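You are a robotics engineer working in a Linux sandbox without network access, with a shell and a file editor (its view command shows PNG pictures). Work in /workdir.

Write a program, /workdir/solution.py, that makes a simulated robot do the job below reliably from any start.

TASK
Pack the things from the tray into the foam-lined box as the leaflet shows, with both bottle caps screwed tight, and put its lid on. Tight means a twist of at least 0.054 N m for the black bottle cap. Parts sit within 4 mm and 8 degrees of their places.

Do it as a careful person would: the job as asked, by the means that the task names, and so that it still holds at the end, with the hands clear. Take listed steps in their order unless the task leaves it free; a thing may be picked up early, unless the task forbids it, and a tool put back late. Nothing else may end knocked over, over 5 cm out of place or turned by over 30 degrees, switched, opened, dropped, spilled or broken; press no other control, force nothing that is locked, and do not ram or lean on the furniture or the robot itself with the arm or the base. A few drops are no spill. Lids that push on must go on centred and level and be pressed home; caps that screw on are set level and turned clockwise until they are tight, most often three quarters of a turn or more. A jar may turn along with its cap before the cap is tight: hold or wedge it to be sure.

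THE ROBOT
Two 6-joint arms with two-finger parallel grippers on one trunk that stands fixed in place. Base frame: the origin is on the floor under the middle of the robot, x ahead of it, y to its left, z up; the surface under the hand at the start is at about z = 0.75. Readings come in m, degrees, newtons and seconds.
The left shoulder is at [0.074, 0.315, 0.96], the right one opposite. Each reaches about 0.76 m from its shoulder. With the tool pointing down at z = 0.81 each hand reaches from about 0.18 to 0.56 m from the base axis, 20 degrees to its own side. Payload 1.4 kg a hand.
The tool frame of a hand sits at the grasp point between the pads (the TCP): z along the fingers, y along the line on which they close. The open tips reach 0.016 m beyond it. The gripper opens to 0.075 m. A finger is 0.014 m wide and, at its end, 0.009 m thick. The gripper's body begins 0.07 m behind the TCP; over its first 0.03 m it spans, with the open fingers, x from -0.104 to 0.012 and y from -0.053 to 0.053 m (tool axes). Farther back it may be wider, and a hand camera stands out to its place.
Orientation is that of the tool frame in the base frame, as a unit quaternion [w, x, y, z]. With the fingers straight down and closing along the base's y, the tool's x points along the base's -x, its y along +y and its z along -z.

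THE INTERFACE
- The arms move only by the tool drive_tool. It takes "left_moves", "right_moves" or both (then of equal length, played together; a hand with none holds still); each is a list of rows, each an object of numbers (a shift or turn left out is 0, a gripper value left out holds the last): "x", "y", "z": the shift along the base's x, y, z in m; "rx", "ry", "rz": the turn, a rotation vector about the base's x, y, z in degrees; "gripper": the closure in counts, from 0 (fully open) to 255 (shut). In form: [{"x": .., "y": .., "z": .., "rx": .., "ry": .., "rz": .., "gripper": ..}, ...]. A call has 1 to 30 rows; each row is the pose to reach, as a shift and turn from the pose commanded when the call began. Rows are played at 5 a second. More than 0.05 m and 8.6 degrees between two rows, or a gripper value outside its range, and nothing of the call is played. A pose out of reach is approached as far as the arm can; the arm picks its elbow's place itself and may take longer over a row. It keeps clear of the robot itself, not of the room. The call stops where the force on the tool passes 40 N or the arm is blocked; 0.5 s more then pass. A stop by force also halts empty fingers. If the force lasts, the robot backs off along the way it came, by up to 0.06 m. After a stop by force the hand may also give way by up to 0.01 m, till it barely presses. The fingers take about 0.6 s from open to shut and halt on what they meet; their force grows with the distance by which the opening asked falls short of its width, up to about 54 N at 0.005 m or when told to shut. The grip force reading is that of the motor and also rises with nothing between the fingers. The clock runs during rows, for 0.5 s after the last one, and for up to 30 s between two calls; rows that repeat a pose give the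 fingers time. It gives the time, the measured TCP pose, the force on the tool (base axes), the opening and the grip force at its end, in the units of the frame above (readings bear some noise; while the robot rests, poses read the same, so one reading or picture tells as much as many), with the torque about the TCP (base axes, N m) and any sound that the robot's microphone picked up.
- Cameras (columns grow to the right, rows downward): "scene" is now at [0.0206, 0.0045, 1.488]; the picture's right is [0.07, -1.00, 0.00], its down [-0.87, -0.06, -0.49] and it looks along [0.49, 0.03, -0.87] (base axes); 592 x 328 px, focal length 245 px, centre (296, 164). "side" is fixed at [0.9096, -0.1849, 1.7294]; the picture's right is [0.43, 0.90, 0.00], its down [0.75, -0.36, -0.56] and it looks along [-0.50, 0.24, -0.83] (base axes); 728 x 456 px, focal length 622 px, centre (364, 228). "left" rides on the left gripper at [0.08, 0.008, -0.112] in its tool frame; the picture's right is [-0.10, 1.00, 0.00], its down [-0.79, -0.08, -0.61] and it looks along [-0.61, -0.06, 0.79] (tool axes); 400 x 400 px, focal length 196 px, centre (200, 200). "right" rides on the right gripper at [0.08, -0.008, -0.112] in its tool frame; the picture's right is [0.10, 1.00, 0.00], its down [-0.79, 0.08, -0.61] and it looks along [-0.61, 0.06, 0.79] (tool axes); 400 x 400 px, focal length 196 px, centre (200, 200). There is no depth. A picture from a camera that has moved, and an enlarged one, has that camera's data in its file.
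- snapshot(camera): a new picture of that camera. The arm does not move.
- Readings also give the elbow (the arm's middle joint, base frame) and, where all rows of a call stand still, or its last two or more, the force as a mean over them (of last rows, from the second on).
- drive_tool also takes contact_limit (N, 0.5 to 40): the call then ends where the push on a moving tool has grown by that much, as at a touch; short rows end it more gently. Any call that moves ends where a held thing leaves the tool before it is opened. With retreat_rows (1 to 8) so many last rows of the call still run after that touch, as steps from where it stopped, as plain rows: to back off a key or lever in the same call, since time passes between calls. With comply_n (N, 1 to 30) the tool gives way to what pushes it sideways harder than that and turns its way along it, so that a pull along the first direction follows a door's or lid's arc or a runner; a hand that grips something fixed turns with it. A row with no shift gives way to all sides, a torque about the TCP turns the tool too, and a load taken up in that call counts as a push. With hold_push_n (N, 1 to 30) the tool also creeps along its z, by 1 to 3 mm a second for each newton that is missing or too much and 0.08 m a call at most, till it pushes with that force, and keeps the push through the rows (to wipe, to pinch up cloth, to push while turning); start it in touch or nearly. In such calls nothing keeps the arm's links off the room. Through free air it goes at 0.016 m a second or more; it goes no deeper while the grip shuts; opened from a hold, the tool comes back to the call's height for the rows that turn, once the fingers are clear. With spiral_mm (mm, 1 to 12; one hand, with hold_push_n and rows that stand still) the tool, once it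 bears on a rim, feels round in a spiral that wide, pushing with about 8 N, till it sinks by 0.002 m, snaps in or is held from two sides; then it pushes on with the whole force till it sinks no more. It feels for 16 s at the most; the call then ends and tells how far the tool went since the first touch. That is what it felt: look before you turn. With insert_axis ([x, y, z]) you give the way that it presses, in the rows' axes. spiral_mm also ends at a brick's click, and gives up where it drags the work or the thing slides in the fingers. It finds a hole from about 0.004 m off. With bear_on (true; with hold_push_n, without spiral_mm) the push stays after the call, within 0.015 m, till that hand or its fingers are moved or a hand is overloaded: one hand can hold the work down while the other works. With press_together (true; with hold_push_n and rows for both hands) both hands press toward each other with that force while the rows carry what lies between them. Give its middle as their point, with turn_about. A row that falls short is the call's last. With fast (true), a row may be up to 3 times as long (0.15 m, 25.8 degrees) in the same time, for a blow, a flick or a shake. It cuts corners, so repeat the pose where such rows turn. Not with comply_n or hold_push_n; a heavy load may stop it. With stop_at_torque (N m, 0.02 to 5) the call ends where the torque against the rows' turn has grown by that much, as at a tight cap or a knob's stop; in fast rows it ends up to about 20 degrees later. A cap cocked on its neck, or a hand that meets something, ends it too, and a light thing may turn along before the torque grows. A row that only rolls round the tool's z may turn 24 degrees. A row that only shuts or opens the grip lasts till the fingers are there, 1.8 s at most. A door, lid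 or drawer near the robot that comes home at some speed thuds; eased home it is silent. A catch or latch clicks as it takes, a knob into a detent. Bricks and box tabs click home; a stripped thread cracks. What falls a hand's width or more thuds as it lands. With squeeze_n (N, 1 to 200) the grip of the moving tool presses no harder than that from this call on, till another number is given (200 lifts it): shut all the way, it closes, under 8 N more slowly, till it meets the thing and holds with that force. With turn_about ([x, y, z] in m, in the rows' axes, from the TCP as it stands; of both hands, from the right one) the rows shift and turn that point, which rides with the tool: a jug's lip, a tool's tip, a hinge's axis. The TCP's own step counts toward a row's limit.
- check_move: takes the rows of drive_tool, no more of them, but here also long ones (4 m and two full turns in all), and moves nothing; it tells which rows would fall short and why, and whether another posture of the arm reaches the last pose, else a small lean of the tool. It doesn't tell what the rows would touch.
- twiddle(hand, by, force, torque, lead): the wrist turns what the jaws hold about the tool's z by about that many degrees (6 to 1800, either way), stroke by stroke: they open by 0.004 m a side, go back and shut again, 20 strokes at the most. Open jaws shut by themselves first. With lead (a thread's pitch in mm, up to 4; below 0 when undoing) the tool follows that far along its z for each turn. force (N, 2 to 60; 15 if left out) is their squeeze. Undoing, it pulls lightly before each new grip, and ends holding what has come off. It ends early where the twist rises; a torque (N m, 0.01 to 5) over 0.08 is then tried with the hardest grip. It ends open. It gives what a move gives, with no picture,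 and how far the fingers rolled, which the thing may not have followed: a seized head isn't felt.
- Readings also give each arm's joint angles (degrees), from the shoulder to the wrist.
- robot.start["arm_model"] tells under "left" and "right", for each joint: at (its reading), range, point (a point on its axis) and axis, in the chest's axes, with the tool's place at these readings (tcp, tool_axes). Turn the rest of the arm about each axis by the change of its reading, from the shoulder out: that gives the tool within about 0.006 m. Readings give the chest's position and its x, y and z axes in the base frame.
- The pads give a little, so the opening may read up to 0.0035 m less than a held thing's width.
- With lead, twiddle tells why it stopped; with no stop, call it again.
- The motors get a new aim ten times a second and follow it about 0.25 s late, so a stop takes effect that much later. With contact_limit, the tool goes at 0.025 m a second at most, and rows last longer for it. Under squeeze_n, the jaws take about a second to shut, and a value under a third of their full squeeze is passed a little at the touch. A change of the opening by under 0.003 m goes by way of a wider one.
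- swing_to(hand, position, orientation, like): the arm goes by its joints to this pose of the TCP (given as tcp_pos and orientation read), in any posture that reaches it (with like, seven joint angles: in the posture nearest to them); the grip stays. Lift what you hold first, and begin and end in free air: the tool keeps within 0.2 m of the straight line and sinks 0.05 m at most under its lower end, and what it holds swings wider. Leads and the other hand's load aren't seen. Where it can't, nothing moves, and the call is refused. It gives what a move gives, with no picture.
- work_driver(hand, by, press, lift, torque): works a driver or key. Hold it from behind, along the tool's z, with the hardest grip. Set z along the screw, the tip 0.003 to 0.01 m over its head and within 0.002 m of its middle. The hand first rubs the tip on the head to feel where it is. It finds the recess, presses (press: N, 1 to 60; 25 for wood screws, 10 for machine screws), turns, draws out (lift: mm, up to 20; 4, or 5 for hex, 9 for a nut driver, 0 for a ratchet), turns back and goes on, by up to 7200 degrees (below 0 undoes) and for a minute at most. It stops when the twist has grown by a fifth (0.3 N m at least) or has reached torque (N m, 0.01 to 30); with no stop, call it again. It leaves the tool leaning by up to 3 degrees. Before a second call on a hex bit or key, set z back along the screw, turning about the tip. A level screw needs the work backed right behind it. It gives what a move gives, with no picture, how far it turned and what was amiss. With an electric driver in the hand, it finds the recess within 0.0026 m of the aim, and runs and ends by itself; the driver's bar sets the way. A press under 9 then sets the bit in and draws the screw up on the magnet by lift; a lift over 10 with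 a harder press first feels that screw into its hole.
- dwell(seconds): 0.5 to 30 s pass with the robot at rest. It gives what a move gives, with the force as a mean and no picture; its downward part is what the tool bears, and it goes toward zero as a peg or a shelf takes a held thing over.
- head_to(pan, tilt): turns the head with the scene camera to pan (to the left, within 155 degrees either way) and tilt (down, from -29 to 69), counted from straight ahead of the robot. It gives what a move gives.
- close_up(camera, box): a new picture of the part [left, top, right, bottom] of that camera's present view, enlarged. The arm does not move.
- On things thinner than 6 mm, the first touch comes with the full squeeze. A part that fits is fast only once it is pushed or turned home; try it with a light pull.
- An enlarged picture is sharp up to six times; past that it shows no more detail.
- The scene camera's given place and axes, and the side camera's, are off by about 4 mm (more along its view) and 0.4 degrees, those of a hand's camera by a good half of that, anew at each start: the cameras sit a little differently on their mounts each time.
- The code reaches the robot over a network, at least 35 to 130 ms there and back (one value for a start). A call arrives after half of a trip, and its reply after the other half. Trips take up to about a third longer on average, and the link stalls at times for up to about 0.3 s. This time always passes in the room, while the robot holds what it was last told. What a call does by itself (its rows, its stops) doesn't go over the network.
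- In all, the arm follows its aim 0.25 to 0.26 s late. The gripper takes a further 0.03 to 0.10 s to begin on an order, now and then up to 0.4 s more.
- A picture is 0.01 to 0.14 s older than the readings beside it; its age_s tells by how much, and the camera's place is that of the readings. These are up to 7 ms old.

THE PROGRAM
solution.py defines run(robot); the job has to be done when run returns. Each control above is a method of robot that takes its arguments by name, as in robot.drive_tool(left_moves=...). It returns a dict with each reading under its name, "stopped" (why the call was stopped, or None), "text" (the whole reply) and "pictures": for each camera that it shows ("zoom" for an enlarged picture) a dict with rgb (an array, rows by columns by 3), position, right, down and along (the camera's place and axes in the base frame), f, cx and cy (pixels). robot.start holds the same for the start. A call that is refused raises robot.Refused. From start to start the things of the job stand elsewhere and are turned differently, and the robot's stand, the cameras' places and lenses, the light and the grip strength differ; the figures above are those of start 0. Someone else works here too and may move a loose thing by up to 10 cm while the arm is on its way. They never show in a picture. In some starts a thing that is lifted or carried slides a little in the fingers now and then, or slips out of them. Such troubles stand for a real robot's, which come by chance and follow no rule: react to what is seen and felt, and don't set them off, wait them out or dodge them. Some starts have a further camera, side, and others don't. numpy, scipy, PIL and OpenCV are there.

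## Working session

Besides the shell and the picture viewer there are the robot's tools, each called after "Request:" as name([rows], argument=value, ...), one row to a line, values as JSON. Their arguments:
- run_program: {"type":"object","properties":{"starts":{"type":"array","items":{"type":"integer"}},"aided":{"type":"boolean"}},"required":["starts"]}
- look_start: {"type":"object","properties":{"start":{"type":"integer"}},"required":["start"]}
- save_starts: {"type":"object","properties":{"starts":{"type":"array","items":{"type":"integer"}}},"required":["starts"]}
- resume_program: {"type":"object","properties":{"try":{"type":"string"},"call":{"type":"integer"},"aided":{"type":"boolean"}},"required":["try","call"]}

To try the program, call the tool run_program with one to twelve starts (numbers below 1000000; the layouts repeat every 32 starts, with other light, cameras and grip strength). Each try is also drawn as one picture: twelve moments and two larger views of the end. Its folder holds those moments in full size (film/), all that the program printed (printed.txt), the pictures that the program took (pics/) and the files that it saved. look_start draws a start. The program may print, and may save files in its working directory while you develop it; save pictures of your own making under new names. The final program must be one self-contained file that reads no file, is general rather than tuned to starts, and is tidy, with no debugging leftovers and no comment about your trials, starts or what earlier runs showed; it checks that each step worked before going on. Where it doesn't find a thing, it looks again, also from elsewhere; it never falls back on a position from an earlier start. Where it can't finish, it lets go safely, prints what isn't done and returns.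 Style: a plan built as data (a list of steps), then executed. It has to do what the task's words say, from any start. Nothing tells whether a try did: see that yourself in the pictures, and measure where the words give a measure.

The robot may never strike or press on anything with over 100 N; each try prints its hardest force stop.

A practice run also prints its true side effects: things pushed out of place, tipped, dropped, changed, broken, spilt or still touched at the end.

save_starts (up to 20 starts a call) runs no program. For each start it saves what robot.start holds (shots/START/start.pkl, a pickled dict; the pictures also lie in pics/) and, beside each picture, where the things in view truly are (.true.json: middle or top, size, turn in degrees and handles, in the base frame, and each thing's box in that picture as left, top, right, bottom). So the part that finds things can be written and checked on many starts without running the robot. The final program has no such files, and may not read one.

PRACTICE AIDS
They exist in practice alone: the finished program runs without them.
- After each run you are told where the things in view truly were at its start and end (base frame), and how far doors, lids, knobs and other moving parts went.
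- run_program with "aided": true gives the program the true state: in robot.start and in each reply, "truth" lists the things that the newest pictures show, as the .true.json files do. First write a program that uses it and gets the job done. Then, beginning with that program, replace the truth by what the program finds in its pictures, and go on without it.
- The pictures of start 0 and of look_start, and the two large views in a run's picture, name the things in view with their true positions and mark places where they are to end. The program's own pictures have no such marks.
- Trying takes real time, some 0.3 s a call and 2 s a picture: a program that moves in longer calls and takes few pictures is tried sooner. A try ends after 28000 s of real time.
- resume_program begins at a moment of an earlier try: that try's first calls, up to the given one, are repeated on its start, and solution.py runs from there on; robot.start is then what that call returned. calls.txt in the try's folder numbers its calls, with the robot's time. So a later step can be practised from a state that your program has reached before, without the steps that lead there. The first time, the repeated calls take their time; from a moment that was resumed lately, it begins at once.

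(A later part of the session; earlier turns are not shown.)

```bash
cd /workdir && cat src/70_job.py
```

```text
# ---------------------------------------------------------------- what is where

CALIBRATION_ANGLES = [  # lean, sideways lean and roll of the tool, in degrees, for the left arm
    (15, 0, 0), (20, 12, -45), (15, -15, -90), (30, 15, -100), (35, -12, -30), (12, 18, 20), (30, -10, 60),
    (15, 12, 100), (8, -18, 85), (45, 0, 10)]
SURVEY_ANGLES = [(0, 0, 0), (10, 0, -90), (10, 0, 90), (25, 0, 0), (30, 0, -70), (30, 0, 70), (5, 0, -110),
                 (5, 0, 110), (40, 0, 20), (10, 0, -40), (10, 0, 40), (40, 0, -20)]
FACING = np.arange(-125, -54, 2.5) * DEG    # how the box may be turned, or its opposite
SURVEY_CHANGES = [(8, -12, 15), (0, 0, 0), (5, 12, -15)]  # so that each survey looks from elsewhere than the last
TABLE = shift(0.5, 0, TABLE_Z), [block(1500, 2500, -100, 0)]
TABLE_LOAD = shift(0.5, 0, TABLE_Z), [block(1500, 2500, 0, 80)]
ROBOT = np.eye(4), [block(326, 870, 0, 863), *(block(146, 120, 0, 1040, x=50, y=y) for y in (-300, 300))]
LEAFLET_SOLIDS = [block(400, 500, 0, 320, x=200, y=-250)]


@dataclass(eq=False)
class Part:
    kind: str
    pose: np.ndarray
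    place: str = None   # the name of its place in the box, once it is there
    turned: float = 0   # for a cap: how far it has been screwed on

    @property
    def shape(self):
        return SHAPES[self.kind]

    @property
    def body(self):
        return self.pose, self.shape.solids

    @property
    def corners(self):
        return apply(self.pose, self.shape.corners)

    def doubt(self, turns_deg, shifts_mm):
        """A spread about and along the base's axes."""
        return lever(inverse(self.pose) @ shift(*self.pose[:3, 3])) @ spread(turns_deg, shifts_mm)


def on_table(pose):
    return standing(*pose[:2, 3], TABLE_Z, yaw_of(pose))


class Bench:
    """The arms, and what is known of the things on the table."""

    def __init__(self, robot):
        self.robot = robot
        self.arms = {side: Arm(robot, side) for side in ('left', 'right')}
        self.box = self.tray = self.lid = None
        self.lid_place = None   # where the lid lay on the table
        self.false_boxes = []
        self.parts = []
        self.phantoms = []  # what was taken for a part and turned out to be none
        self.surveys = 0
        self.leaflet_x = None   # the leaflet leans back from here, behind the box and on the right of the tray

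    def holder(self):
        return next((arm for arm in self.arms.values() if arm.part), None)

    def holder_of(self, part):
        return next((arm for arm in self.arms.values() if arm.part is part), None)

    def loose(self, kind=None):
        """The parts that are neither packed nor held."""
        return [part for part in self.parts if not part.place and not self.holder_of(part) and kind in (None, part.kind)]

    def packed(self, place):
        return next((part for part in self.parts if part.place == place), None)

    def missing(self):
        """The kind of each part that has not been found."""
        wanted = Counter(place.kind for place in PLACES.values()) - Counter(part.kind for part in self.parts)
        return [kind for kind in COLOURS for _ in range(wanted[kind])]

    def leaflet(self):
        return shift(self.leaflet_x, self.tray[Y, 3] - 0.18, TABLE_Z) @ turn(Y, 25 * DEG), LEAFLET_SOLIDS

    def things(self, *without):
        """The box, the tray and the parts that no hand holds."""
        return [(self.box, box_shape().solids), (self.tray, TRAY_SOLIDS),
                *(part.body for part in self.parts if part not in without and not self.holder_of(part))]

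    def obstacles(self, *without):
        """All that is known to stand about."""
        return [TABLE, ROBOT] + ([] if self.tray is None else [self.leaflet(), *self.things(*without)])

    def blockers(self, *without):
        """All that is known to block a view."""
        held = [(arm.tool @ arm.held, arm.part.shape.solids) for arm in self.arms.values() if arm.part not in (None, *without)]
        return self.things(*without) + held

    def screens(self):
        """What may hide a part that is held over the foam: the walls of the box and the parts in it."""
        return [(self.box, box_shape().solids[:4]), *(part.body for part in self.parts if part.place)]

    def surroundings(self):
        """The obstacles for long moves, which keep above whatever may stand on the table unseen."""
        return self.obstacles() + [TABLE_LOAD]

    def park(self, *arms):
        for arm in arms or self.arms.values():
            if abs(arm.joints - arm.rest).max() > 3 * DEG:
                arm.travel(arm.rest, self.surroundings())

    def call(self, arm):
        """Makes room for an arm."""
        self.park(*(other for other in self.arms.values() if other is not arm))
        return arm

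    # ------------------------------------------------------------ the box, the tray and the lid

    def overview(self, camera):
        self.park()
        return View(self.robot.snapshot(camera=camera)['pictures'][camera])

    def spot(self, shape, views, middle, reach, yaws, other_than=()):
        """Finds a large thing that stands level, within some reach of a point."""
        guesses = [guess for view in views for guess in sweep(shape, view, middle, reach, yaws, 4 * MM, 6)]
        fits = [refine(shape, guess, views, spread((0, 0, 5), (20, 20, 3)), 4 * MM) for guess in guesses]
        found = max(fits, key=lambda one: one.support * one.count / (one.count + 50)
                    - any(np.less(gap(one.pose, pose), (0.02, 10 * DEG)).all() for pose in other_than))
        LOG('spot', round(found.support, 2), found.count, found.pose[:3, 3], yaw_of(found.pose) / DEG)
        return found

    def prepare(self):
        """Finds the box and the tray with the fixed cameras, and calibrates both arms against the box."""
        shape, facings = box_shape(spacing=6), np.r_[FACING, FACING + np.pi]
        views = {camera: self.overview(camera) for camera in ('scene', 'side') if camera in self.robot.start['pictures']}
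        boxes = {camera: self.spot(shape, [view], (0.42, -0.05, TABLE_Z), (0.25, 0.35), facings, self.false_boxes)
                 for camera, view in views.items()}
        camera, found = max(boxes.items(), key=lambda item: item[1].support)
        self.box = on_table(found.pose)
        self.leaflet_x = apply(self.box, BOX.corners)[:, X].max()
        trays = [self.spot(TRAY, [view], self.box[:3, 3] + [0.05, 0.33, 0], (0.15, 0.13), np.arange(-15, 16, 1.5) * DEG)
                 for view in views.values()]
        self.tray = on_table(max(trays, key=lambda tray: tray.support).pose)
        for side in ('right', 'left'):
            good = self.calibrate(self.arms[side])
            again = refine(shape, found.pose, [self.overview(camera)], spread(0.05, 0.3), 1 * MM)
            LOG('still', round(found.support, 2), round(again.support, 2))
            if again.support < found.support - 0.07:
                raise Lost('the box was moved')
            if not good:
                self.false_boxes = [self.box]
                raise Trouble(f'the {side} camera has not seen enough of the box')

    def look_about(self, arm, middle):
        """Pictures from a hand's camera of what lies round a point."""
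        return self.tour(arm, grid(shift(*middle), (-0.18, 0.181), (-0.18, 0.181), 0.06).reshape(-1, 3) + [0, 0, 0.04], 3)

    def find_lid(self):
        """Finds the lid on the table: near its last place or, at first, on the right of the box."""
        middle = self.lid_place[:3, 3] if self.lid else self.box[:3, 3] - [0, 0.35, 0]
        found = self.spot(LID, self.look_about(self.arms['right'], middle), middle, (0.2, 0.2), np.arange(-180, 0, 2.5) * DEG)
        if found.support < 0.5:
            raise Trouble('the lid was not found')
        if not self.lid:
            self.lid = Part('lid', None)
            self.parts.append(self.lid)
        self.lid.pose = self.lid_place = on_table(found.pose)

    def follow_box(self):
        """Finds the box anew; tells whether it has been moved."""
        views = self.look_about(self.arms['left' if self.arms['right'].part else 'right'], self.box[:3, 3])
        found = self.spot(self.box_edges(6), views, self.box[:3, 3], (0.14, 0.14), yaw_of(self.box) + np.arange(-45, 46, 2.5) * DEG)
        LOG('follow', D(self.box, found.pose))
        if found.support < 0.5:
            raise Trouble('the box was not found')
        before = self.box
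        self.move_box(on_table(found.pose))
        return gap(before, self.box)[0] > 0.008

    def box_edges(self, spacing):
        return box_shape(frozenset(part.place for part in self.parts), spacing)

    def move_box(self, pose):
        for part in self.parts:
            if part.place:
                part.pose = pose @ inverse(self.box) @ part.pose
        self.box = pose

    def fit_box(self, views, near, sigma):
        """The box's pose as it shows round a pose near which the hand is to work."""
        found = fit(self.box_edges(3), self.box, views, lever(inverse(self.box) @ near) @ sigma, self.blockers()[1:])
        LOG(' box', round(found.support, 2), found.count, D(near, found.pose @ inverse(self.box) @ near))
        [SHOW(view, box_shape(), found.pose) for view in views]  # dev
        if found.count > 25 and found.support < 0.6:
            raise Lost('the box is not where it was')
        return found.pose

    def check_box(self, views, near, sigma):
        self.move_box(self.fit_box(views, near, sigma))

    def calibrate(self, arm):
        """Learns how far an arm's readings are off, from pictures of the box; tells whether enough of them agree."""
        self.call(arm).model = ArmModel(arm.side, arm.model.mount)
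        mirror = np.array([1, 1, 1] if arm.side == 'left' else [1, -1, -1])
        points = apply(self.box, [(x * MM, y * MM, FOAM_TOP * MM) for x, y, *_ in POCKETS.values()])
        misfits = np.zeros(0)
        for angles in CALIBRATION_ANGLES:
            doubt = 1 / (1 + len(misfits))
            tool = arm.vantage(points, mirror * angles, 0.875 + 0.075 * doubt + np.array([0, 0.03, 0.06]),
                               self.surroundings(), 0.03 + 0.05 * doubt, (4 + 12 * doubt) * DEG)
            if tool is None:
                continue
            arm.travel(tool, self.surroundings(), opening=0, margin=0.03 + 0.03 * doubt)
            view = arm.look()
            found = align(box_shape(), self.box, view, int(15 + 45 * doubt))
            if found.support > 0.55:
                arm.model.learn(arm.joints, view.pose, found, self.box)
                misfits = arm.model.solve()
        LOG('cal', arm.side, misfits.round(1))
        return (misfits < 2).sum() >= 6

    # ------------------------------------------------------------ the parts

    def tour(self, arm, points, count):
        """Pictures from several sides that between them show the points."""
        views, need = [], np.ones(len(points))
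        for angles in np.array(SURVEY_ANGLES[:count]) + SURVEY_CHANGES[self.surveys % len(SURVEY_CHANGES)]:
            tool = self.call(arm).vantage(points, angles, [0.87, 0.9, 0.93], self.surroundings(), 0.025, 4 * DEG, need)
            if tool is not None:
                arm.travel(tool, self.surroundings(), opening=0)
                views.append(arm.look())
                views[-1].blockers += [(arm.tool @ arm.held, arm.part.shape.solids)] if arm.part else []
                near = np.linalg.norm(points - views[-1].pose[:3, 3], axis=1) < 0.36
                need[views[-1].sees(points) & near] *= 0.35
        return views

    def ground(self, points):
        """The points, put on what lies under them."""
        heights = np.full(points.shape[:-1], TABLE_Z)
        for pose, half, height in ((self.tray, TRAY.high, TRAY_FLOOR), (self.lid.pose, LID.high, LID_TOP),
                                   (self.box, BOX.high, FOAM_TOP)):
            heights[(abs(apply(inverse(pose), points)) < half)[..., :2].all(-1)] = TABLE_Z + height * MM
        return np.concatenate([points[..., :2], heights[..., None]], -1)

    def survey(self):
        """Makes sure of the parts that are known and seeks the others: about the tray, then the box, then the lid."""
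        left, right = self.arms.values()
        self.surveys += 1
        area = self.tray, (-0.22, 0.33), (-0.19, 0.31)
        views = self.tour(left, grid(*area, 0.06).reshape(-1, 3) + [0.03, 0.03, 0.03], 12)
        self.place_tray(views)
        grey = tone_of(views, grid(self.tray, (-0.16, 0.16), (-0.14, 0.14), 0.01), 'tray')
        self.seek(left, views, grey, area, [(self.box, BOX.solids)])
        if self.missing():
            area = self.box, (-0.22, 0.22), (-0.2, 0.2)
            views = self.tour(left, grid(*area, 0.06).reshape(-1, 3) + [0, 0, 0.03], 9)
            self.seek(left, views, grey, area, [(self.box, box_shape().solids)])
        if self.missing() or any(part is not self.lid and part.pose[Y, 3] < self.box[Y, 3] for part in self.loose()):
            area = self.lid.pose, (-0.25, 0.25), (-0.2, 0.2)
            views = self.tour(right, grid(*area, 0.06).reshape(-1, 3) + [0, 0, 0.03], 9)
            grey = tone_of(views, grid(self.lid.pose @ shift(z=LID_TOP * MM), (-0.13, 0.13), (-0.09, 0.09), 0.01), 'white')
            self.seek(right, views, grey, area, [(self.box, BOX.solids)])
        self.phantoms = []
        if self.missing():
            raise Trouble('not found: ' + ', '.join(self.missing()))

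    def place_tray(self, views):
        fits = []
        for x, y in ((0, 0), (0.035, 0), (-0.035, 0), (0, 0.035), (0, -0.035), (0.07, 0), (-0.07, 0)):
            fits.append(fit(TRAY, self.tray @ shift(x, y), views, spread((0.1, 0.1, 1.5), (12, 12, 1)), self.blockers()[2:]))
            LOG('tray', round(fits[-1].support, 2), fits[-1].count, D(self.tray, fits[-1].pose))
            if fits[-1].support > 0.72:
                break
        self.tray = on_table(max(fits, key=lambda found: found.support).pose)

    def seek(self, arm, views, grey, area, known):
        """Forgets the loose parts that the views show to be gone, and adds the missing ones that they show."""
        for part in self.loose():
            found = self.glance(part, [view for view in views if Search.distance(view, part.pose[:3, 3]) < 0.4])
            if found.count > 60 and found.support < 0.45:
                LOG('gone', part.kind, found.support, found.count)
                self.forget(part)
        if not self.missing():
            return
        search = Search(views, grey, self.ground(grid(*area, SEARCH_CELL)))
        for body in known + [part.body for part in self.parts if not self.holder_of(part)]:
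            search.exclude(*body)
        for sure in (True, False, False):
            for kind in self.missing():
                mark, pose = search.best(kind, False, self.phantoms)
                if mark < 0.8 and not sure:
                    mark, pose = max((mark, pose), search.best(kind, True, self.phantoms), key=lambda one: one[0])
                LOG('seek', kind, sure, round(mark, 2), pose[:3, 3], pose[2, 2].round(1))
                part = Part(kind, pose)
                if mark > 0.8 if sure else mark > 0.6 and self.confirm(arm, part):
                    if kind in CARTONS:
                        self.read_print(arm, part)
                    self.parts.append(part)
                    search.exclude(*part.body)

    def study(self, arm, part):
        """Enlarged pictures of a part from three sides."""
        views = []
        for angles in SURVEY_ANGLES[:6]:
            tool = self.call(arm).vantage(part.corners, angles, [0.87, 0.9, 0.93], self.surroundings(), 0.025, 4 * DEG)
            if tool is not None and len(views) < 3:
                arm.travel(tool, self.surroundings())
                views.append(arm.look(part.corners, 0.02))
        return views

    def confirm(self, arm, part):
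        """Whether pictures from close by, each judged by itself, show a part that may be there."""
        views = self.study(arm, part)
        part.pose = fit(part.shape, part.pose, views, part.doubt((1, 1, 4), (3, 3, 1)), self.blockers()).pose
        fits = [fit(part.shape, part.pose, [view], part.doubt((0.5, 0.5, 1.5), (1.5, 1.5, 1)), self.blockers()) for view in views]
        LOG('confirm', part.kind, [(round(float(found.support), 2), found.count) for found in fits], part.pose[:3, 3])
        if sum((found.support - 0.5) * found.count for found in fits) > 0:
            return True
        self.phantoms.append(part)
        return False

    def read_print(self, arm, part):
        """Tells a lying carton's top from its foot, and a square one's front from its side, by where it is printed."""
        width, depth, height = part.shape.size
        flips = [np.eye(4)] + [shift(z=height) @ turn(Y, np.pi)] * int(part.pose[Z, Z] < 0.7)
        ways = [flip @ turn(Z, yaw) for flip in flips for yaw in [0] + [np.pi / 2] * int(width == depth)]
        if len(ways) > 1:
            sightings = [(view, self.glance(part, [view]).pose) for view in self.study(arm, part)]
            LOG(' print', [[round(float(print_shown(part.shape, pose @ way @ turn(Z, yaw), view, self.blockers())), 2) for view, pose in sightings for yaw in (0, np.pi)] for way in ways])
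            part.pose = part.pose @ max(ways, key=lambda way: sum(
                print_shown(part.shape, pose @ way @ turn(Z, yaw), view, self.blockers())
                for view, pose in sightings for yaw in (0, np.pi)))

    def glance(self, part, views):
        return refine(part.shape, part.pose, views, part.doubt((0.3, 0.3, 1.5), (2, 2, 1)), 2 * MM, self.blockers(part))

    def sight(self, arm, part, turns_deg, shifts_mm, border=0.01):
        """Looks at a part where it rests and brings its pose up to date, unless it is hidden."""
        view = arm.look(part.corners, border)
        found = fit(part.shape, part.pose, [view], part.doubt(turns_deg, shifts_mm), self.blockers(part))
        LOG(' sight', round(found.support, 2), found.count, D(part.pose, found.pose))
        SHOW(view, part.shape, found.pose)
        if found.support > 0.36 and found.count > 15:
            part.pose = found.pose
        elif found.count > 30:
            self.forget(part)
            raise Lost(f'the {part.kind} is not where it was')

    def forget(self, part):
        """Leaves a part to be sought anew."""
        if part is not self.lid and not part.place:
            self.parts.remove(part)

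    def check_around(self, arm):
        """Makes sure that the things under a hand, which it must keep clear of, have not been moved."""
        view = arm.look()
        found = refine(self.box_edges(4), self.box, [view], spread(0.5, 3), 3 * MM, self.blockers()[1:])
        LOG(' around box', round(found.support, 2), found.count)
        if found.count > 100 and found.support < 0.4:
            raise Lost('the box is not where it was')
        for part in self.loose():
            if np.linalg.norm(part.pose[:2, 3] - arm.tool[:2, 3]) < 0.2:
                found = self.glance(part, [view])
                if found.count > 25 and found.support < 0.45:
                    wide = found.support  # dev
                    close_up = arm.look(part.corners, 0.02)
                    found = fit(part.shape, part.pose, [close_up], part.doubt((0.5, 0.5, 3), (3, 3, 2)), self.blockers(part))
                    LOG(' around', part.kind, round(wide, 2), round(found.support, 2), found.count)
                    if found.count > 25 and found.support < 0.33:
                        self.forget(part)
                        raise Lost(f'the {part.kind} is not where it was')
```

```bash
cd /workdir && cat src/75_work.py
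```

```text
# ---------------------------------------------------------------- carrying parts

SQUEEZE, FIRM_SQUEEZE = 30, 50  # N
HEAVY = ('battery', 'adaptor', 'heater', 'lid')
PROBE = 0.014                   # how far a part is sent into its place, to feel whether it enters
HOPS = 13                       # how often a part that meets the rim is tried again, ever farther to the side
LID_PRESS = 0.018               # how far the hand is sent past the lid's seat; the soft arm makes that about 9 N


class Packer(Bench):
    errand = None   # the place that the carried part is meant for, and the room that it is to leave free
    source = None   # its pose when it was taken, and that of the tool
    awkward = frozenset()   # the kinds of part that need a finer choice of grasps, and less room

    def seats(self, name):
        """The poses at which a part may be let go in its place, and what each costs."""
        place = PLACES[name]
        if place.kind == 'cap':
            yaws = np.arange(0, 360, 30) * DEG
            return self.box @ shift(place.x, place.y, place.floor) @ turn(Z, yaws), 0 * yaws
        if name == 'lid':
            poses = self.box @ shift(z=place.floor) @ turn(Z, [0, np.pi])
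            return poses, 2.0 * (poses[:, :3, X] @ self.lid.pose[:3, X] < 0)
        ways = [(0, 0, 0), (0.007, 0, 0.4)] + [(0.012, 0, 1)] * (place.kind in self.awkward)
        if abs(place.y) > 0.04:
            ways += [(0.011, np.sign(place.y) * tilt * DEG, 0.5 + 0.15 * tilt) for tilt in (4, 8)]
        poses = [shift(place.x, place.y, place.floor + drop) @ turn(X, tilt) @ turn(Z, yaw)
                 for drop, tilt, _ in ways for yaw in (0, np.pi)]
        return self.box @ np.array(poses), np.repeat([cost for *_, cost in ways], 2)

    def bottle_for(self, cap):
        return self.packed(cap.replace('cap', 'bottle'))

    def rests(self, part, keep_free=()):
        """The free poses on the tray and the lid at which a part may be set down, and what each costs."""
        if part is self.lid:
            return self.lid_place[None], np.zeros(1)
        others = [other.body for other in self.parts if other not in (part, self.lid)]
        others += [(self.box, BOX.solids), (self.lid.pose, LID.solids[1:]), self.leaflet(), *keep_free]
        upright = part.pose[Z, Z] > 0.7
        on_tray = resting_places(part.shape, self.tray @ shift(z=TRAY_FLOOR * MM), (0.157, 0.137), others, upright)
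        on_lid = resting_places(part.shape, self.lid.pose @ shift(z=LID_TOP * MM), (0.13, 0.09), others, upright)
        return np.concatenate([on_tray[0], on_lid[0]]), np.r_[on_tray[1], on_lid[1] + 0.8]

    def least_room(self, part):
        return TIGHT_ROOM if part.kind in self.awkward else LEAST_ROOM

    def plan(self, part, place, keep_free=(), without=()):
        """The next carry of a part toward its place (with none: aside) or, if it is held, the rest of this carry."""
        arms, holder, fine = list(self.arms.values()), self.holder_of(part), part.kind in self.awkward
        grasps, obstacles, least = grasps_for(part.kind, fine), self.obstacles(part, *without), self.least_room(part)
        if holder:
            grasps = Grasps(np.concatenate([grasps.tools, [inverse(holder.held)]]),
                            np.r_[grasps.widths, holder.opening], np.r_[grasps.costs, 3])

        def costs_at(pose):
            return np.concatenate([station_costs(arm, pose, grasps, obstacles, least) for arm in arms])

        def rests():
            poses, prices = self.rests(part, keep_free)
            return poses, prices, rough_costs(arms, part.shape, poses, grasps, least)

        if holder:
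            take = np.full((len(arms), len(grasps.costs)), np.inf)
            take[arms.index(holder), -1] = -3
        else:
            take = costs_at(part.pose)
        if place is None:
            ends, leave = [None], np.zeros((1, take.size))
        else:
            ends, prices = self.seats(place)
            leave = np.array([costs_at(end) + self.view_costs(part, end, grasps) for end in ends]) + prices[:, None]
        leg = first_leg(arms, grasps, take.ravel(), leave, ends, rests, costs_at, bool(place))
        cost, up = leg.cost if leg else np.inf, part.pose[Z, :3]
        if not holder and part is not self.lid and abs(up).max() > 0.95 and take.min() > 0.7:
            askew = askew_grasps(part.kind, fine, tuple(up.round()))
            carries = 2.5 if up[Z] > 0.95 else 5.5
            for arm in arms:
                costs = station_costs(arm, part.pose, askew, obstacles, least) + askew.costs
                costs += carries * CARRY_COST + leave.min()
                if costs.min(initial=np.inf) < cost:
                    cost, best = costs.min(), costs.argmin()
                    leg = Leg(arm, askew.tools[best], askew.widths[best], None, False, cost)
        return leg

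    def view_costs(self, part, end, grasps):
        """What it costs, for each arm and grasp, that the camera would see a place at a flat angle or behind a wall."""
        mouth = inverse(self.box) @ shift(z=0.02) @ end
        eyes = np.concatenate([(mouth @ grasps.tools @ arm.model.mount)[:, :3, 3] for arm in self.arms.values()])
        blind = hidden(eyes, mouth[:3, 3], box_shape().solids[:4], 0)
        return 0.8 * blind + (1 if part.kind == 'cap' else 0.3) * flatness(eyes - mouth[:3, 3]) ** 2

    def choose(self, place):
        """The next carry for a place: its part, its errand and its leg."""
        kind = PLACES[place].kind
        options = [(part, (place, ()), leg) for part in self.loose(kind) if (leg := self.plan(part, place))]
        options = options or [option for part in self.loose(kind) if (option := self.clear_way(part, place))]
        if options:
            return min(options, key=lambda option: option[2].cost)
        if kind in self.awkward:
            raise Trouble(f'no way was found to pack the {place}')
        self.awkward |= {kind}
        LOG('awkward', kind)
        return self.choose(place)

    def clear_way(self, part, place):
        """A carry that takes away one of the loose parts that keep the hand from this one."""
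        near = sorted(set(self.loose()) - {part, self.lid}, key=lambda other: gap(other.pose, part.pose)[0])
        for without in [*([other] for other in near[:6]), *itertools.combinations(near[:5], 2), near]:
            leg = self.plan(part, place, (), without)
            if leg is None:
                continue
            hand = [(leg.arm.above(part.pose @ leg.grasp, height), open_hand(leg.width)) for height in (0, 0.03)]
            for other in without:
                if clearance(other.shape.solids, other.pose, hand)[0] < 0.006:
                    aside = self.plan(other, None, hand)
                    if aside:
                        return other, (None, hand), aside
        return None

    def pack(self, *places):
        """Puts parts into these places, one after the other."""
        for _ in range(10 * len(places)):
            waiting = [place for place in places if not self.packed(place)]
            if not waiting:
                return
            arm, leg = self.holder(), None
            if not arm:
                part, self.errand, leg = self.choose(waiting[0])
                arm = leg.arm
                t = part.pose @ leg.grasp  # dev
                LOG(part.kind, self.errand[0], arm.side, 'final' if leg.final else 'askew' if leg.end is None else 'rest', 'cost %.1f slant %.0f tilt %.0f' % (leg.cost, np.arccos(np.clip(-t[2, 2], -1, 1)) / DEG, np.arcsin(t[2, 1]) / DEG), leg.grasp[:3, 3] / MM, leg.grasp[:3, 1])
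                self.pick(arm, part, leg)
            self.deliver(arm, leg)
        raise Trouble(f'the {waiting[0]} does not get to its place')

    def deliver(self, arm, leg):
        """Takes the part in a hand to its place or to a resting place."""
        part, arrived = arm.part, False
        for _ in range(5):
            if leg is None or not self.still_fits(arm, leg):
                leg, arrived = self.plan(part, *self.errand) or self.way_back(arm), False
                LOG(' replanned', leg.final, leg.cost)
            if arrived:
                break
            self.hover(arm, leg.end @ inverse(arm.held))
            part.pose, before = arm.tool @ arm.held, self.box
            view = arm.look(np.vstack([part.corners, leg.end[:3, 3]]), 0.07)
            self.check_hold(arm, view)
            if leg.final:
                self.check_box([view], leg.end, spread(0.5, (4, 4, 2)))
                leg.end = self.box @ inverse(before) @ leg.end
                if part.kind == 'cap':
                    bottle = self.bottle_for(self.errand[0])
                    self.sight(arm, bottle, (0.5, 0.5, 2), (0.8, 0.8, 0.4), 0.02)
                    leg.end[:2, 3] = apply(bottle.pose, (0, 0, bottle.shape.high[Z]))[0, :2]
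            else:
                self.check_around(arm)
            arrived = True
        else:
            raise Trouble(f'the {part.kind} keeps moving in the fingers')
        if leg.final:
            self.insert(arm, self.errand[0], inverse(self.box) @ leg.end)
        else:
            self.set_down(arm, leg.end)

    def can_leave(self, arm, pose):
        """Whether a hand can leave its part at a pose, as the part now sits in the fingers."""
        hold = Grasps(inverse(arm.held)[None], np.array([arm.opening]), np.zeros(1))
        return station_costs(arm, pose, hold, self.obstacles(), self.least_room(arm.part) - 1.4 * MM)[0] < np.inf

    def still_fits(self, arm, leg):
        return leg.end is not None and (leg.cost == np.inf or self.can_leave(arm, leg.end))

    def way_back(self, arm):
        """A leg that takes the part in a hand to where it was taken, or else to any resting place.

        If the hand can set it square on none of these, it goes back as it hangs.
        """
        part, (source, tool) = arm.part, self.source
        poses, prices = self.rests(part)
        ends = poses[np.argsort(reach_costs(arm, poses @ inverse(arm.held)) + prices)[:150]]
        outside = clearance(part.shape.solids, source, [(self.box, BOX.solids)])[0] > 0
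        for end in [source, *ends] if outside else ends:
            if arm.shyness(end @ inverse(arm.held)) < 1 and self.can_leave(arm, end):
                return Leg(arm, inverse(arm.held), arm.opening, end, False, 0)
        sunk = np.ptp(apply(np.array([source, tool @ arm.held]), part.shape.corners)[..., Z].min(1))
        return Leg(arm, inverse(arm.held), arm.opening, shift(z=sunk) @ tool @ arm.held, False, np.inf)

    def hover(self, arm, tool, opening=None):
        with arm.trying(tool):
            self.call(arm).travel(arm.above(tool, LIFT), self.surroundings(), opening)
            if not arm.settle(arm.above(tool, LIFT), 0.004):
                raise Trouble(f'the {arm.side} hand does not get where it is sent')

    def reach_round(self, arm, part, grasp, width):
        """Brings the open fingers round a part, looking at it on the way down."""
        self.hover(arm, part.pose @ grasp, width + 2 * FINGER_GAP)
        self.sight(arm, part, (0.3, 0.3, 3), (4, 4, 1), 0.02)
        self.check_around(arm)
        arm.column(part.pose @ grasp, 0.03)
        arm.settle(arm.above(part.pose @ grasp, 0.03), 0.002)
        self.sight(arm, part, (0.3, 0.3, 1), (1, 1, 0.7))
        tool = part.pose @ grasp
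        arm.column(tool, 0, 0.01, gain=0)
        LOG(' down', D(tool, arm.tool), arm.force)
        if arm.tool[Z, 3] > tool[Z, 3] + 0.007 or not arm.settle(tool, 0.0015):
            arm.mishaps.append(tool)
            raise Trouble(f'the fingers did not get round the {part.kind}')

    def pick(self, arm, part, leg):
        self.reach_round(arm, part, leg.grasp, leg.width)
        found = fit(part.shape, part.pose, [arm.look(part.corners)], part.doubt(0.3, 0.5), self.blockers(part))
        LOG(' last sight', round(found.support, 2), found.count, D(part.pose, found.pose))
        part.pose, tool = found.pose if found.support > 0.4 else part.pose, arm.tool
        arm.grip(0, FIRM_SQUEEZE if part.kind in HEAVY else SQUEEZE)
        LOG(' grip', arm.opening, leg.width, D(tool, arm.tool), arm.force)
        if arm.empty:
            arm.mishaps.append(tool)
            raise Lost(f'the fingers missed the {part.kind}')
        shares = (1, 0.7, 0.4, 0) if leg.end is None else (1,)
        arm.taken = [squared(inverse(arm.tool) @ part.pose, part.kind, share) for share in shares]
        arm.part, arm.held, self.source = part, arm.taken[0], (part.pose, arm.tool)
        arm.rise()
        self.look_at_hold(arm)
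        LOG(' opening', arm.opening)

    def check_hold(self, arm, view):
        """Brings up to date how a part sits in the fingers. The more it has moved, the clearer that has to show."""
        part, pads, screens = arm.part, shift(*PADS), self.screens()
        if arm.empty:
            raise Lost(f'the {part.kind} has slipped out of the fingers')

        def best(holds, turns, shifts):
            fits = [fit(part.shape, arm.tool @ held, [view], lever(inverse(held) @ pads) @ spread(turns, shifts), screens)
                    for held in holds]
            return max(fits, key=lambda one: one.support * one.count / (one.count + 20))

        if len(arm.taken) > 1:
            arm.taken = [inverse(arm.tool) @ best(arm.taken, 3, 2).pose]
        found, down = best(arm.taken, 0.8, 0.7), unit(arm.tool[Z, :3] * [-1, 0, -1])
        swung = [pads @ turn(Y, angle * DEG) @ inverse(pads) @ shift(*down * way) @ arm.taken[0]
                 for way in (0, 0.012, 0.024) for angle in range(-60, 61, 20)]
        searches = [(arm.taken, 1, 0.25)] if part.kind == 'cap' else [(arm.taken, 1, 0.1), (swung, 0.7, 0.15)]
        for holds, below, gain in searches:
            if found.support < below:
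                moved = best(holds, (1, 6.5, 1), (4.5, 0.7, 4.5))
                LOG(' hold', round(found.support, 2), round(moved.support, 2), found.count, D(arm.taken[0], inverse(arm.tool) @ found.pose), D(arm.taken[0], inverse(arm.tool) @ moved.pose), len(holds))
                if moved.support > found.support + gain:
                    found, arm.taken = moved, [inverse(arm.tool) @ moved.pose]
        SHOW(view, part.shape, found.pose)
        part.pose, arm.held = found.pose, inverse(arm.tool) @ found.pose

    def look_at_hold(self, arm):
        self.check_hold(arm, arm.look(apply(arm.tool @ arm.held, arm.part.shape.corners), 0.03))

    def enter(self, arm, mouth, probe):
        """Gets the part in a hand some way past the mouth of its place; gives the tool's pose at that mouth."""
        if not arm.ease(self.box @ mouth @ inverse(arm.held), 0.028, 0.018):
            raise Trouble(f'something is in the way of the {arm.part.kind}')
        view, before = self.look_at_mouth(arm, mouth), arm.held
        self.check_hold(arm, view)
        if np.greater(gap(before, arm.held), (0.014, 9 * DEG)).any():
            raise Trouble(f'the {arm.part.kind} has moved in the fingers')
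        self.check_box([view], self.box @ mouth, spread(0.3, 1.5))
        tool = self.box @ mouth @ inverse(arm.held)
        arm.ease(tool, 0.012, 0.008, 0.004)
        LOG(' at', D(self.box @ mouth, arm.tool @ arm.held))
        sight = (inverse(self.box @ mouth) @ view.pose)[:3, 3] @ mouth[:3, :3].T
        for hop in range(HOPS):
            arm.column(tool, -probe, 0.005, gain=0)
            LOG(' in', D(self.box @ mouth, arm.tool @ arm.held), arm.force)
            if arm.tool[Z, 3] < tool[Z, 3] - 0.6 * probe:
                return tool
            along, across = 0.55 * MM * np.sqrt(hop) * np.array([np.cos(2.4 * hop), np.sin(2.4 * hop)])
            aside = apply(turn(Z, np.arctan2(sight[Y], sight[X])), (along * np.clip(1.5 * flatness(sight), 1, 3), across, 0))[0]
            blocked, tool = tool, self.corrected(arm, tool, shift(*aside) @ mouth)
            arm.column(blocked, 0.016, gain=0)
            arm.column(tool, 0.006, 0.004, gain=0)
        raise Trouble(f'the {arm.part.kind} does not go into its place')

    def insert(self, arm, name, seat):
        """Lowers the part in a hand into its place, to a pose in the box's frame, and lets it go."""
        part, place = arm.part, PLACES[name]
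        depth = place.mouth - seat[Z, 3]
        with arm.trying(self.box @ seat @ inverse(arm.held)):
            tool = self.enter(arm, shift(z=depth) @ seat, min(depth, PROBE))
        if part is self.lid:
            arm.column(tool, -depth - LID_PRESS, 0.004, gain=0)
            LOG(' pressed', D(self.box @ seat, arm.tool @ arm.held), arm.force, TEXT(arm.text))
        if depth > PROBE:
            arm.column(tool, -depth, 0.004, gain=0)
            LOG(' down to', D(self.box @ seat, arm.tool @ arm.held), arm.force)
        part.pose = arm.tool @ arm.held
        self.release(arm)
        view = arm.look(part.corners, 0.03)
        self.check_box([view], part.pose, spread(0.4, (2.5, 2.5, 1.5)))
        self.check_seat(arm, part, name, standing(*seat[:2, 3], place.floor, yaw_of(seat)), [view])

    def look_at_mouth(self, arm, mouth):
        part = arm.part
        part.pose = arm.tool @ arm.held
        return arm.look(np.vstack([part.corners, apply(self.box @ mouth, part.shape.corners[::2])]), 0.03)

    def corrected(self, arm, tool, mouth):
        """A better aim for a hand whose part has come to rest on the rim of its place.

        That the part touches the rim tells its distance from the camera, so one picture shows how far off it is.
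        """
        part, view = arm.part, self.look_at_mouth(arm, mouth)
        if arm.empty:
            raise Lost(f'the {part.kind} has slipped out of the fingers')
        box = self.fit_box([view], self.box @ mouth, spread(0.5, (2, 2, 3)))
        resting = shift(z=(box @ mouth - part.pose)[Z, 3]) @ part.pose
        found = fit(part.shape, resting, [view], spread(25 * np.linalg.norm(part.shape.size), (2.5, 2.5, 0.5)),
                    self.screens())
        SHOW(view, part.shape, found.pose)
        LOG(' rests', round(found.support, 2), found.count, D(box @ mouth, found.pose), D(resting, found.pose))
        arm.held = inverse(arm.tool) @ found.pose
        arm.taken, miss = [arm.held], to_step(inverse(box @ mouth) @ found.pose)
        tool = self.box @ mouth @ to_pose(-miss * [0.6, 0.6, 0.6, 0.85, 0.85, 0]) @ inverse(self.box @ mouth) @ tool
        return shift(z=(self.box @ mouth - tool @ arm.held)[Z, 3]) @ tool

    def seat_fit(self, part, place, home, views):
        """How a part shows in its place: at home or, if the views clearly say so, caught on the way there."""
        depth, blockers = place.mouth - place.floor, self.blockers(part)
        tilts = np.minimum(0.6 * depth / part.shape.size[[Y, X]] / DEG, (4, 8))
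        seated = fit(part.shape, home, views, spread(1.5, (1, 1, 2)), blockers)
        stuck = max((fit(part.shape, shift(z=share * depth) @ home, views, spread((*tilts, 2), (2.5, 2, 0.2 * depth / MM)), blockers)
                     for share in (0.4, 0.9)), key=lambda one: one.support)
        found = stuck if stuck.support > seated.support + 0.07 else seated
        LOG(' seated', part.kind, round(seated.support, 2), round(stuck.support, 2), seated.count, D(home, seated.pose), D(home, stuck.pose))
        SHOW(views[0], part.shape, found.pose)
        high = (apply(found.pose, part.shape.corners) - apply(home, part.shape.corners))[:, Z].max()
        return found, found.support > 0.45 and high < (0.003 if part is self.lid else 0.005)

    def check_seat(self, arm, part, name, home, views):
        """Counts a part as packed if it has settled at a pose in the box's frame; in doubt it looks from all sides."""
        place, home = PLACES[name], self.box @ home
        found, sits = self.seat_fit(part, place, home, views)
        if not sits:
            part.pose, part.place = shift(z=(place.mouth - place.floor) / 2) @ home, None
            views = self.study(arm, part)
            for view in views:
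                view.pose = self.box @ inverse(self.fit_box([view], home, spread(0.4, 2))) @ view.pose
            found, sits = self.seat_fit(part, place, home, views)
        if not sits:
            part.pose = found.pose
            if found.support < 0.45:
                self.forget(part)
            raise Trouble(f'the {part.kind} is not in its place')
        part.pose, part.place = home, name

    def release(self, arm):
        arm.grip(arm.opening + 2 * FINGER_GAP + 1 * MM)
        arm.part = None
        arm.rise()

    def set_down(self, arm, pose):
        """Lets the part in a hand go where it comes to rest, at a pose or a little above it."""
        part, tool = arm.part, pose @ inverse(arm.held)
        if arm.ease(tool, 0.028, 0.016, 0.008):
            arm.column(tool, -0.005, 0.004, gain=0)
        LOG(' set down', D(pose, arm.tool @ arm.held), arm.force)
        if arm.tool[Z, 3] > tool[Z, 3] + 0.04:
            arm.mishaps.append(tool)
            raise Trouble(f'something is in the way of the {part.kind}')
        part.pose = pose
        self.release(arm)
        self.sight(arm, part, (0.3, 0.3, 3), (3, 3, 1), 0.02)
```

```bash
cd /workdir && cat src/60_plan.py
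```

```text
# ---------------------------------------------------------------- grasps and ways from place to place

LIFT = 0.09         # how far a hand goes straight up from a grasp, and comes straight down
FINGER_GAP = 0.004  # between each open finger and the part
AMPLE_ROOM, LEAST_ROOM = 0.009, 0.002   # between the hand and anything else
TIGHT_ROOM = -0.001  # the same where there is no other way; the hand's model is a little larger than the hand
CARRY_COST = 2.0
HOLDS = {  # the width, depth and height of what the fingers may close on, in mm, if not the whole part
    'teal bottle': (24, 24, 52), 'brown bottle': (24, 24, 52), 'charger': (27, 27, 40), 'heater': (50, 27, 53),
    'adaptor': (60, 30, 46), 'red reel': (38, 18, 54), 'white reel': (38, 18, 54), 'green tube': (30, 18, 54),
    'white tube': (30, 18, 54), 'lid': (44, 14, 18)}
LOW_STYLES = {'cap': [(0, 0, 1.5, 0, 0), (0, 0, -1.5, 0, 0.5)], 'lid': [(0, 0, 5, 0, 0), (0, 0, 2, 0, 0.3)]}


@dataclass
class Grasps:
    tools: np.ndarray   # poses of the tool in the part's frame
    widths: np.ndarray
    costs: np.ndarray


@cache
def grasps_for(kind, fine):
    """Ways to hold a part: across each of its axes, from all round, deep or shallow, in the middle or near a corner."""
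    shape = SHAPES[kind]
    size = np.array(HOLDS[kind]) * MM if kind in HOLDS else shape.size
    middle, half, rows = np.array([0, 0, size[Z] / 2]), np.minimum(size, shape.size) / 2, []
    if kind == 'lid':
        middle[Z] = shape.size[Z] - half[Z]
    for axis, sign, angle in itertools.product((X, Y, Z), (-1, 1), np.arange(180, -180, -5 if fine else -15) * DEG):
        if size[axis] > 0.067 or (axis == Z and kind in HOLDS):
            continue
        across = sign * np.eye(3)[axis]
        along = to_pose(np.r_[across * angle, 0, 0, 0])[:3, :3] @ ([0, 0, -1] if axis != Z else [0, -1, 0])
        tool = np.eye(4)
        tool[:3, :3] = np.c_[np.cross(across, along), across, along]
        side = -np.sign(along.round(3))
        main = side * (abs(along) > abs(along).max() - 1e-3) * ([1, 1, 1] if abs(along[Z]) < 0.1 else [0, 0, 1])
        top = side * [0, 0, 1] if abs(along[Z]) > 0.1 else main
        styles = [(top, 16, 10, 0, 0), (top, 16, 6, 0, 0.05), (top, 14, 3, 0, 0.2), (side, 14, 7, 0, 0.3), (side, 8, 3, 0, 1)]
        if fine:
            styles += [(side, 10, 4, 0, 0.7)] + [(face, *style) for face in np.diag(side) if face.any()
                                                 for style in ((8, 3, 0, 0.8), (14, 4, 4, 0.6), (14, 4, -4, 0.6))]
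        for toward, inset, depth, aside, cost in LOW_STYLES.get(kind, styles):
            point = middle + toward * np.maximum(half - inset * MM, 0)
            pose = shift(*point) @ tool @ shift(aside * MM, 0, (depth - 16) * MM)
            edgewise = 0 if axis == Y else 3 if 'tube' in kind else 0.25
            rows.append((pose, size[axis], cost + edgewise + (point[X] / 0.022) ** 2))
    if kind == 'cap':
        rows = [(turn(Z, yaw) @ pose, width, cost) for pose, width, cost in rows for yaw in np.arange(0, 180, 15) * DEG
                if abs(pose[Y, Y]) > 0.9 and pose[Z, Z] < -0.4]
    tools, widths, costs = map(np.array, zip(*rows))
    _, first = np.unique(tools.reshape(-1, 16).round(4), axis=0, return_index=True)
    hand, body = (hand_solids(24), shape.solids[:1]) if kind == 'lid' else (hand_solids(40)[8:], shape.solids)
    first = first[clearance(hand, tools[first], [(np.eye(4), body)]) > 3 * MM]
    return Grasps(tools[first], widths[first], costs[first])


@cache
def askew_grasps(kind, fine, up):
    """Grasps for a part that no square one reaches: the fingers meet its faces at an angle. Up is one of its axes."""
    square, shape, resting = grasps_for(kind, fine), SHAPES[kind], np.eye(4)
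    resting[:3, :3] = Rotation.align_vectors([[0, 0, 1]], [up])[0].as_matrix()
    bases, rows = resting @ square.tools, []
    keep = (bases[:, Z, Z] < -0.3) & (abs(bases[:, Z, Y]) < 0.1) & (square.widths < (0.04 if up[Z] else 0.055))
    bases, size = bases[keep], np.minimum(np.array(HOLDS.get(kind, (999,) * 3)) * MM, shape.size)
    body = np.meshgrid(*(np.linspace(-side / 2, side / 2, int(side / 0.004) + 2) for side in size))
    body = apply(resting @ shift(z=size[Z] / 2), np.stack(body, -1).reshape(-1, 3))
    for twist, tilt in itertools.product((-30, -15, 0, 15, 30), (-40, -30, -20, -10, 0, 10, 20, 30, 40)):
        angle = np.hypot(twist, tilt)
        if not 0 < angle < 43:
            continue
        level = shift(*bases[:, :3, 3].T) @ turn(Z, np.arctan2(-bases[:, 0, 1], bases[:, 1, 1]))
        tools = level @ turn(Z, twist * DEG) @ turn(X, tilt * DEG) @ inverse(level) @ bases
        tools = tools @ shift(z=square.widths[keep] / 2 * np.tan(abs(tilt) * DEG))
        x, y, z = np.moveaxis(apply(inverse(tools), body), -1, 0)
        between = (x < 0.009) & (x > np.where(z > 0.005, -0.008, -0.05)) & (z < 0.017)
        low, high = np.where(between, y, 1).min(1), np.where(between, y, -1).max(1)
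        good = (0.01 < high - low) & (high - low < WIDEST - 0.012)
        rows.append((inverse(resting) @ tools[good] @ shift(y=(low + high)[good] / 2),
                     np.ceil((high - low)[good] / 0.004 + 0.5) * 0.004, square.costs[keep][good] + (angle / 25) ** 2))
    return Grasps(*map(np.concatenate, zip(*rows)))


def open_hand(width):
    return hand_solids(round(min(width + 2 * FINGER_GAP, WIDEST) / MM), round(FINGER_GAP / MM) + 1)


def flatness(sights):
    """By how much an error in height shows as an error sideways, along these lines up to a camera."""
    return np.hypot(sights[..., X], sights[..., Y]) / np.maximum(sights[..., Z], 0.025)


def reach_costs(arm, tools):
    """What it costs to work at these tool poses, by their slant and reach alone; infinite where it can't be done."""
    slant = np.arccos(np.clip(-tools[..., 2, 2], -1, 1))
    camera_up = tools[..., 2, 0] > 0
    costs = np.full(slant.shape, np.inf)
    upright = (abs(tools[..., 2, 1]) < 0.72) & (slant < np.where(camera_up, 46, 76) * DEG)
    leeway = np.minimum(arm.model.leeway(tools[upright]), arm.model.leeway(shift(z=0.03) @ tools[upright]))
    strain = 3 * np.maximum(1 - leeway / (10 * DEG), 0) ** 2 + (slant[upright] / (50 * DEG)) ** 2 * (1 + camera_up[upright])
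    costs[upright] = np.where(leeway > 1.5 * DEG, 0.5 * strain, np.inf)
    return costs


def crowding(room, least):
    """What it costs to work with so little room."""
    costs = 2.5 * np.maximum(1 - room / AMPLE_ROOM, 0) ** 2 + np.maximum(LEAST_ROOM - room, 0) / MM
    return np.where(room > least, costs, np.inf)


def station_costs(arm, pose, grasps, obstacles, least):
    """What it costs to take a part from a pose, or leave it there, with each grasp that has the least room."""
    tools = pose @ grasps.tools
    costs = reach_costs(arm, tools)
    for width in np.unique(grasps.widths):
        index = np.flatnonzero(np.isfinite(costs) & (grasps.widths == width))
        room = np.full(len(index), AMPLE_ROOM)
        for height in (0, 0.012, 0.028, 0.05, LIFT):
            left = room > least
            if left.any():
                raised = arm.above(tools[index[left]], height)
                free = np.minimum(room[left], clearance(open_hand(width), raised, obstacles, AMPLE_ROOM, min(least, 0)))
                room[left] = np.where(arm.model.leeway(raised) > 1 * DEG, free, least)
        costs[index] += crowding(room, least)
    return costs + arm.shyness(tools)


def rough_costs(arms, shape, poses, grasps, least):
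    """The same at many resting places, for each arm and grasp, with nothing in the way but the surface."""
    costs = np.full((len(arms), len(poses), len(grasps.tools)), np.inf, np.float32)
    _, firsts, stances = np.unique(poses[:, Z, :3].round(), axis=0, return_index=True, return_inverse=True)
    for stance, pose in enumerate(poses[firsts]):
        room = np.array([lowest(open_hand(width), tool) for tool, width in zip(pose @ grasps.tools, grasps.widths)])
        near = crowding(room - lowest(shape.solids, pose), least)
        good = np.flatnonzero(np.isfinite(near))
        for some in np.array_split(np.flatnonzero(stances == stance), 10):
            for arm, table in zip(arms, costs):
                table[np.ix_(some, good)] = reach_costs(arm, poses[some, None] @ grasps.tools[good]) + near[good]
    return np.hstack(costs)


@dataclass
class Leg:
    """One carry: an arm takes a part by a grasp and leaves it at its place or, if not final, at a resting place."""
    arm: Arm
    grasp: np.ndarray
    width: float
    end: np.ndarray
    final: bool
    cost: float


def first_leg(arms, grasps, take, leave, ends, rests, costs_at, direct):
    """The first carry of the cheapest chain of carries that ends at one of the ends.

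    Take and leave (for each end) are the costs for each arm and grasp. The resting places come as poses, prices and
    rough costs, and are checked for room, by costs_at, only once a chain uses them.
    """
    carry = CARRY_COST + np.tile(grasps.costs, len(arms))
    if not np.isfinite(take).any() or not np.isfinite(leave).any():
        return None
    stops, checked = np.full((1, len(carry)), np.inf), set()
    if not direct or (take + carry + leave.min(0)).min() > 2.1 * CARRY_COST:
        poses, prices, stops = rests()
        stops = np.vstack([stops + prices[:, None] / 2, np.full(len(carry), np.inf)]).astype(np.float32)
    for _ in range(250):
        levels = [carry + leave.min(0)]  # what is still to pay with a part in hand and so many stops ahead
        totals = [take + levels[0] + (0 if direct else np.inf)]
        while len(levels) < 4 and np.min(totals) > 1.1 * CARRY_COST * (len(levels) + 1):
            levels.append(carry + (stops + (stops + levels[-1]).min(1)[:, None]).min(0))
            totals.append(take + levels[-1])
        count, first = np.unravel_index(np.argmin(totals), np.shape(totals))
        if not np.isfinite(totals[count][first]):
            return None
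        chain, held = [], first
        for level in levels[:count][::-1]:
            chain.append(int((stops[:, held] + (stops + level).min(1)).argmin()))
            held = (stops[chain[-1]] + level).argmin()
        if checked.issuperset(chain):
            arm, index = divmod(first, len(grasps.tools))
            end = poses[chain[0]] if chain else ends[leave[:, first].argmin()]
            return Leg(arms[arm], grasps.tools[index], grasps.widths[index], end, not chain, totals[count][first])
        for k in set(chain) - checked:
            stops[k] = costs_at(poses[k]) + prices[k] / 2
            checked.add(k)
    return None


def postures(shape):
    """The ways in which a part can rest on a flat surface, upright first."""
    return [shift(*-apply(tip, shape.middle)[0, :2], -lowest(shape.solids, tip)) @ tip
            for tip in (np.eye(4), turn(X, np.pi / 2), turn(Y, np.pi / 2))]


def resting_places(shape, surface, half, obstacles, upright):
    """Free poses on a level surface of the given half sizes, and what each costs for being near other things."""
    xs, ys = (axis.ravel() for axis in np.meshgrid(*(np.linspace(0.012 - side, side - 0.012, 21) for side in half)))
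    places = surface @ shift(xs, ys)
    free = clearance([drum(2, 9, 60)], places, obstacles, 0.07)
    kept = []
    for i in np.argsort(-free.round(3) - 0.1 * np.hypot(xs, ys), kind='stable'):
        if free[i] > 0.02 and all(np.hypot(xs[i] - xs[k], ys[i] - ys[k]) > 0.03 for k in kept):
            kept.append(i)
    poses = np.concatenate([(places[kept][:, None] @ turn(Z, np.arange(0, 360 if k else 180, 15) * DEG) @ posture)
                            .reshape(-1, 4, 4) for k, posture in enumerate(postures(shape)[:1 if upright else 3])])
    room = clearance([block(*shape.size[:2] / MM, 0, shape.size[Z] / MM)], poses, obstacles, 0.04)
    good = (abs(apply(inverse(surface) @ poses, shape.corners)[..., :2]) < half).all((1, 2)) & (room > 0.012)
    return poses[good], 1.5 * (1 - room[good] / 0.04) ** 2


def squared(held, kind, part):
    """How a part sits in the tool's frame once the fingers have centred it and turned it some of the way square."""
    axis = abs(held[Y, :3]).argmax()
    across = unit(held[:3, :2] @ held[Y, :2]) if kind == 'cap' and axis != Z else held[:3, axis] * np.sign(held[Y, axis])
    offset = across * (across @ (apply(held, SHAPES[kind].middle)[0] - PADS))
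    twist = unit(np.cross(across, [0, 1, 0])) * np.arccos(min(across[Y], 1))
    return shift(*PADS) @ to_pose(np.r_[twist * part, 0, 0, 0]) @ shift(*-PADS - offset) @ held
```

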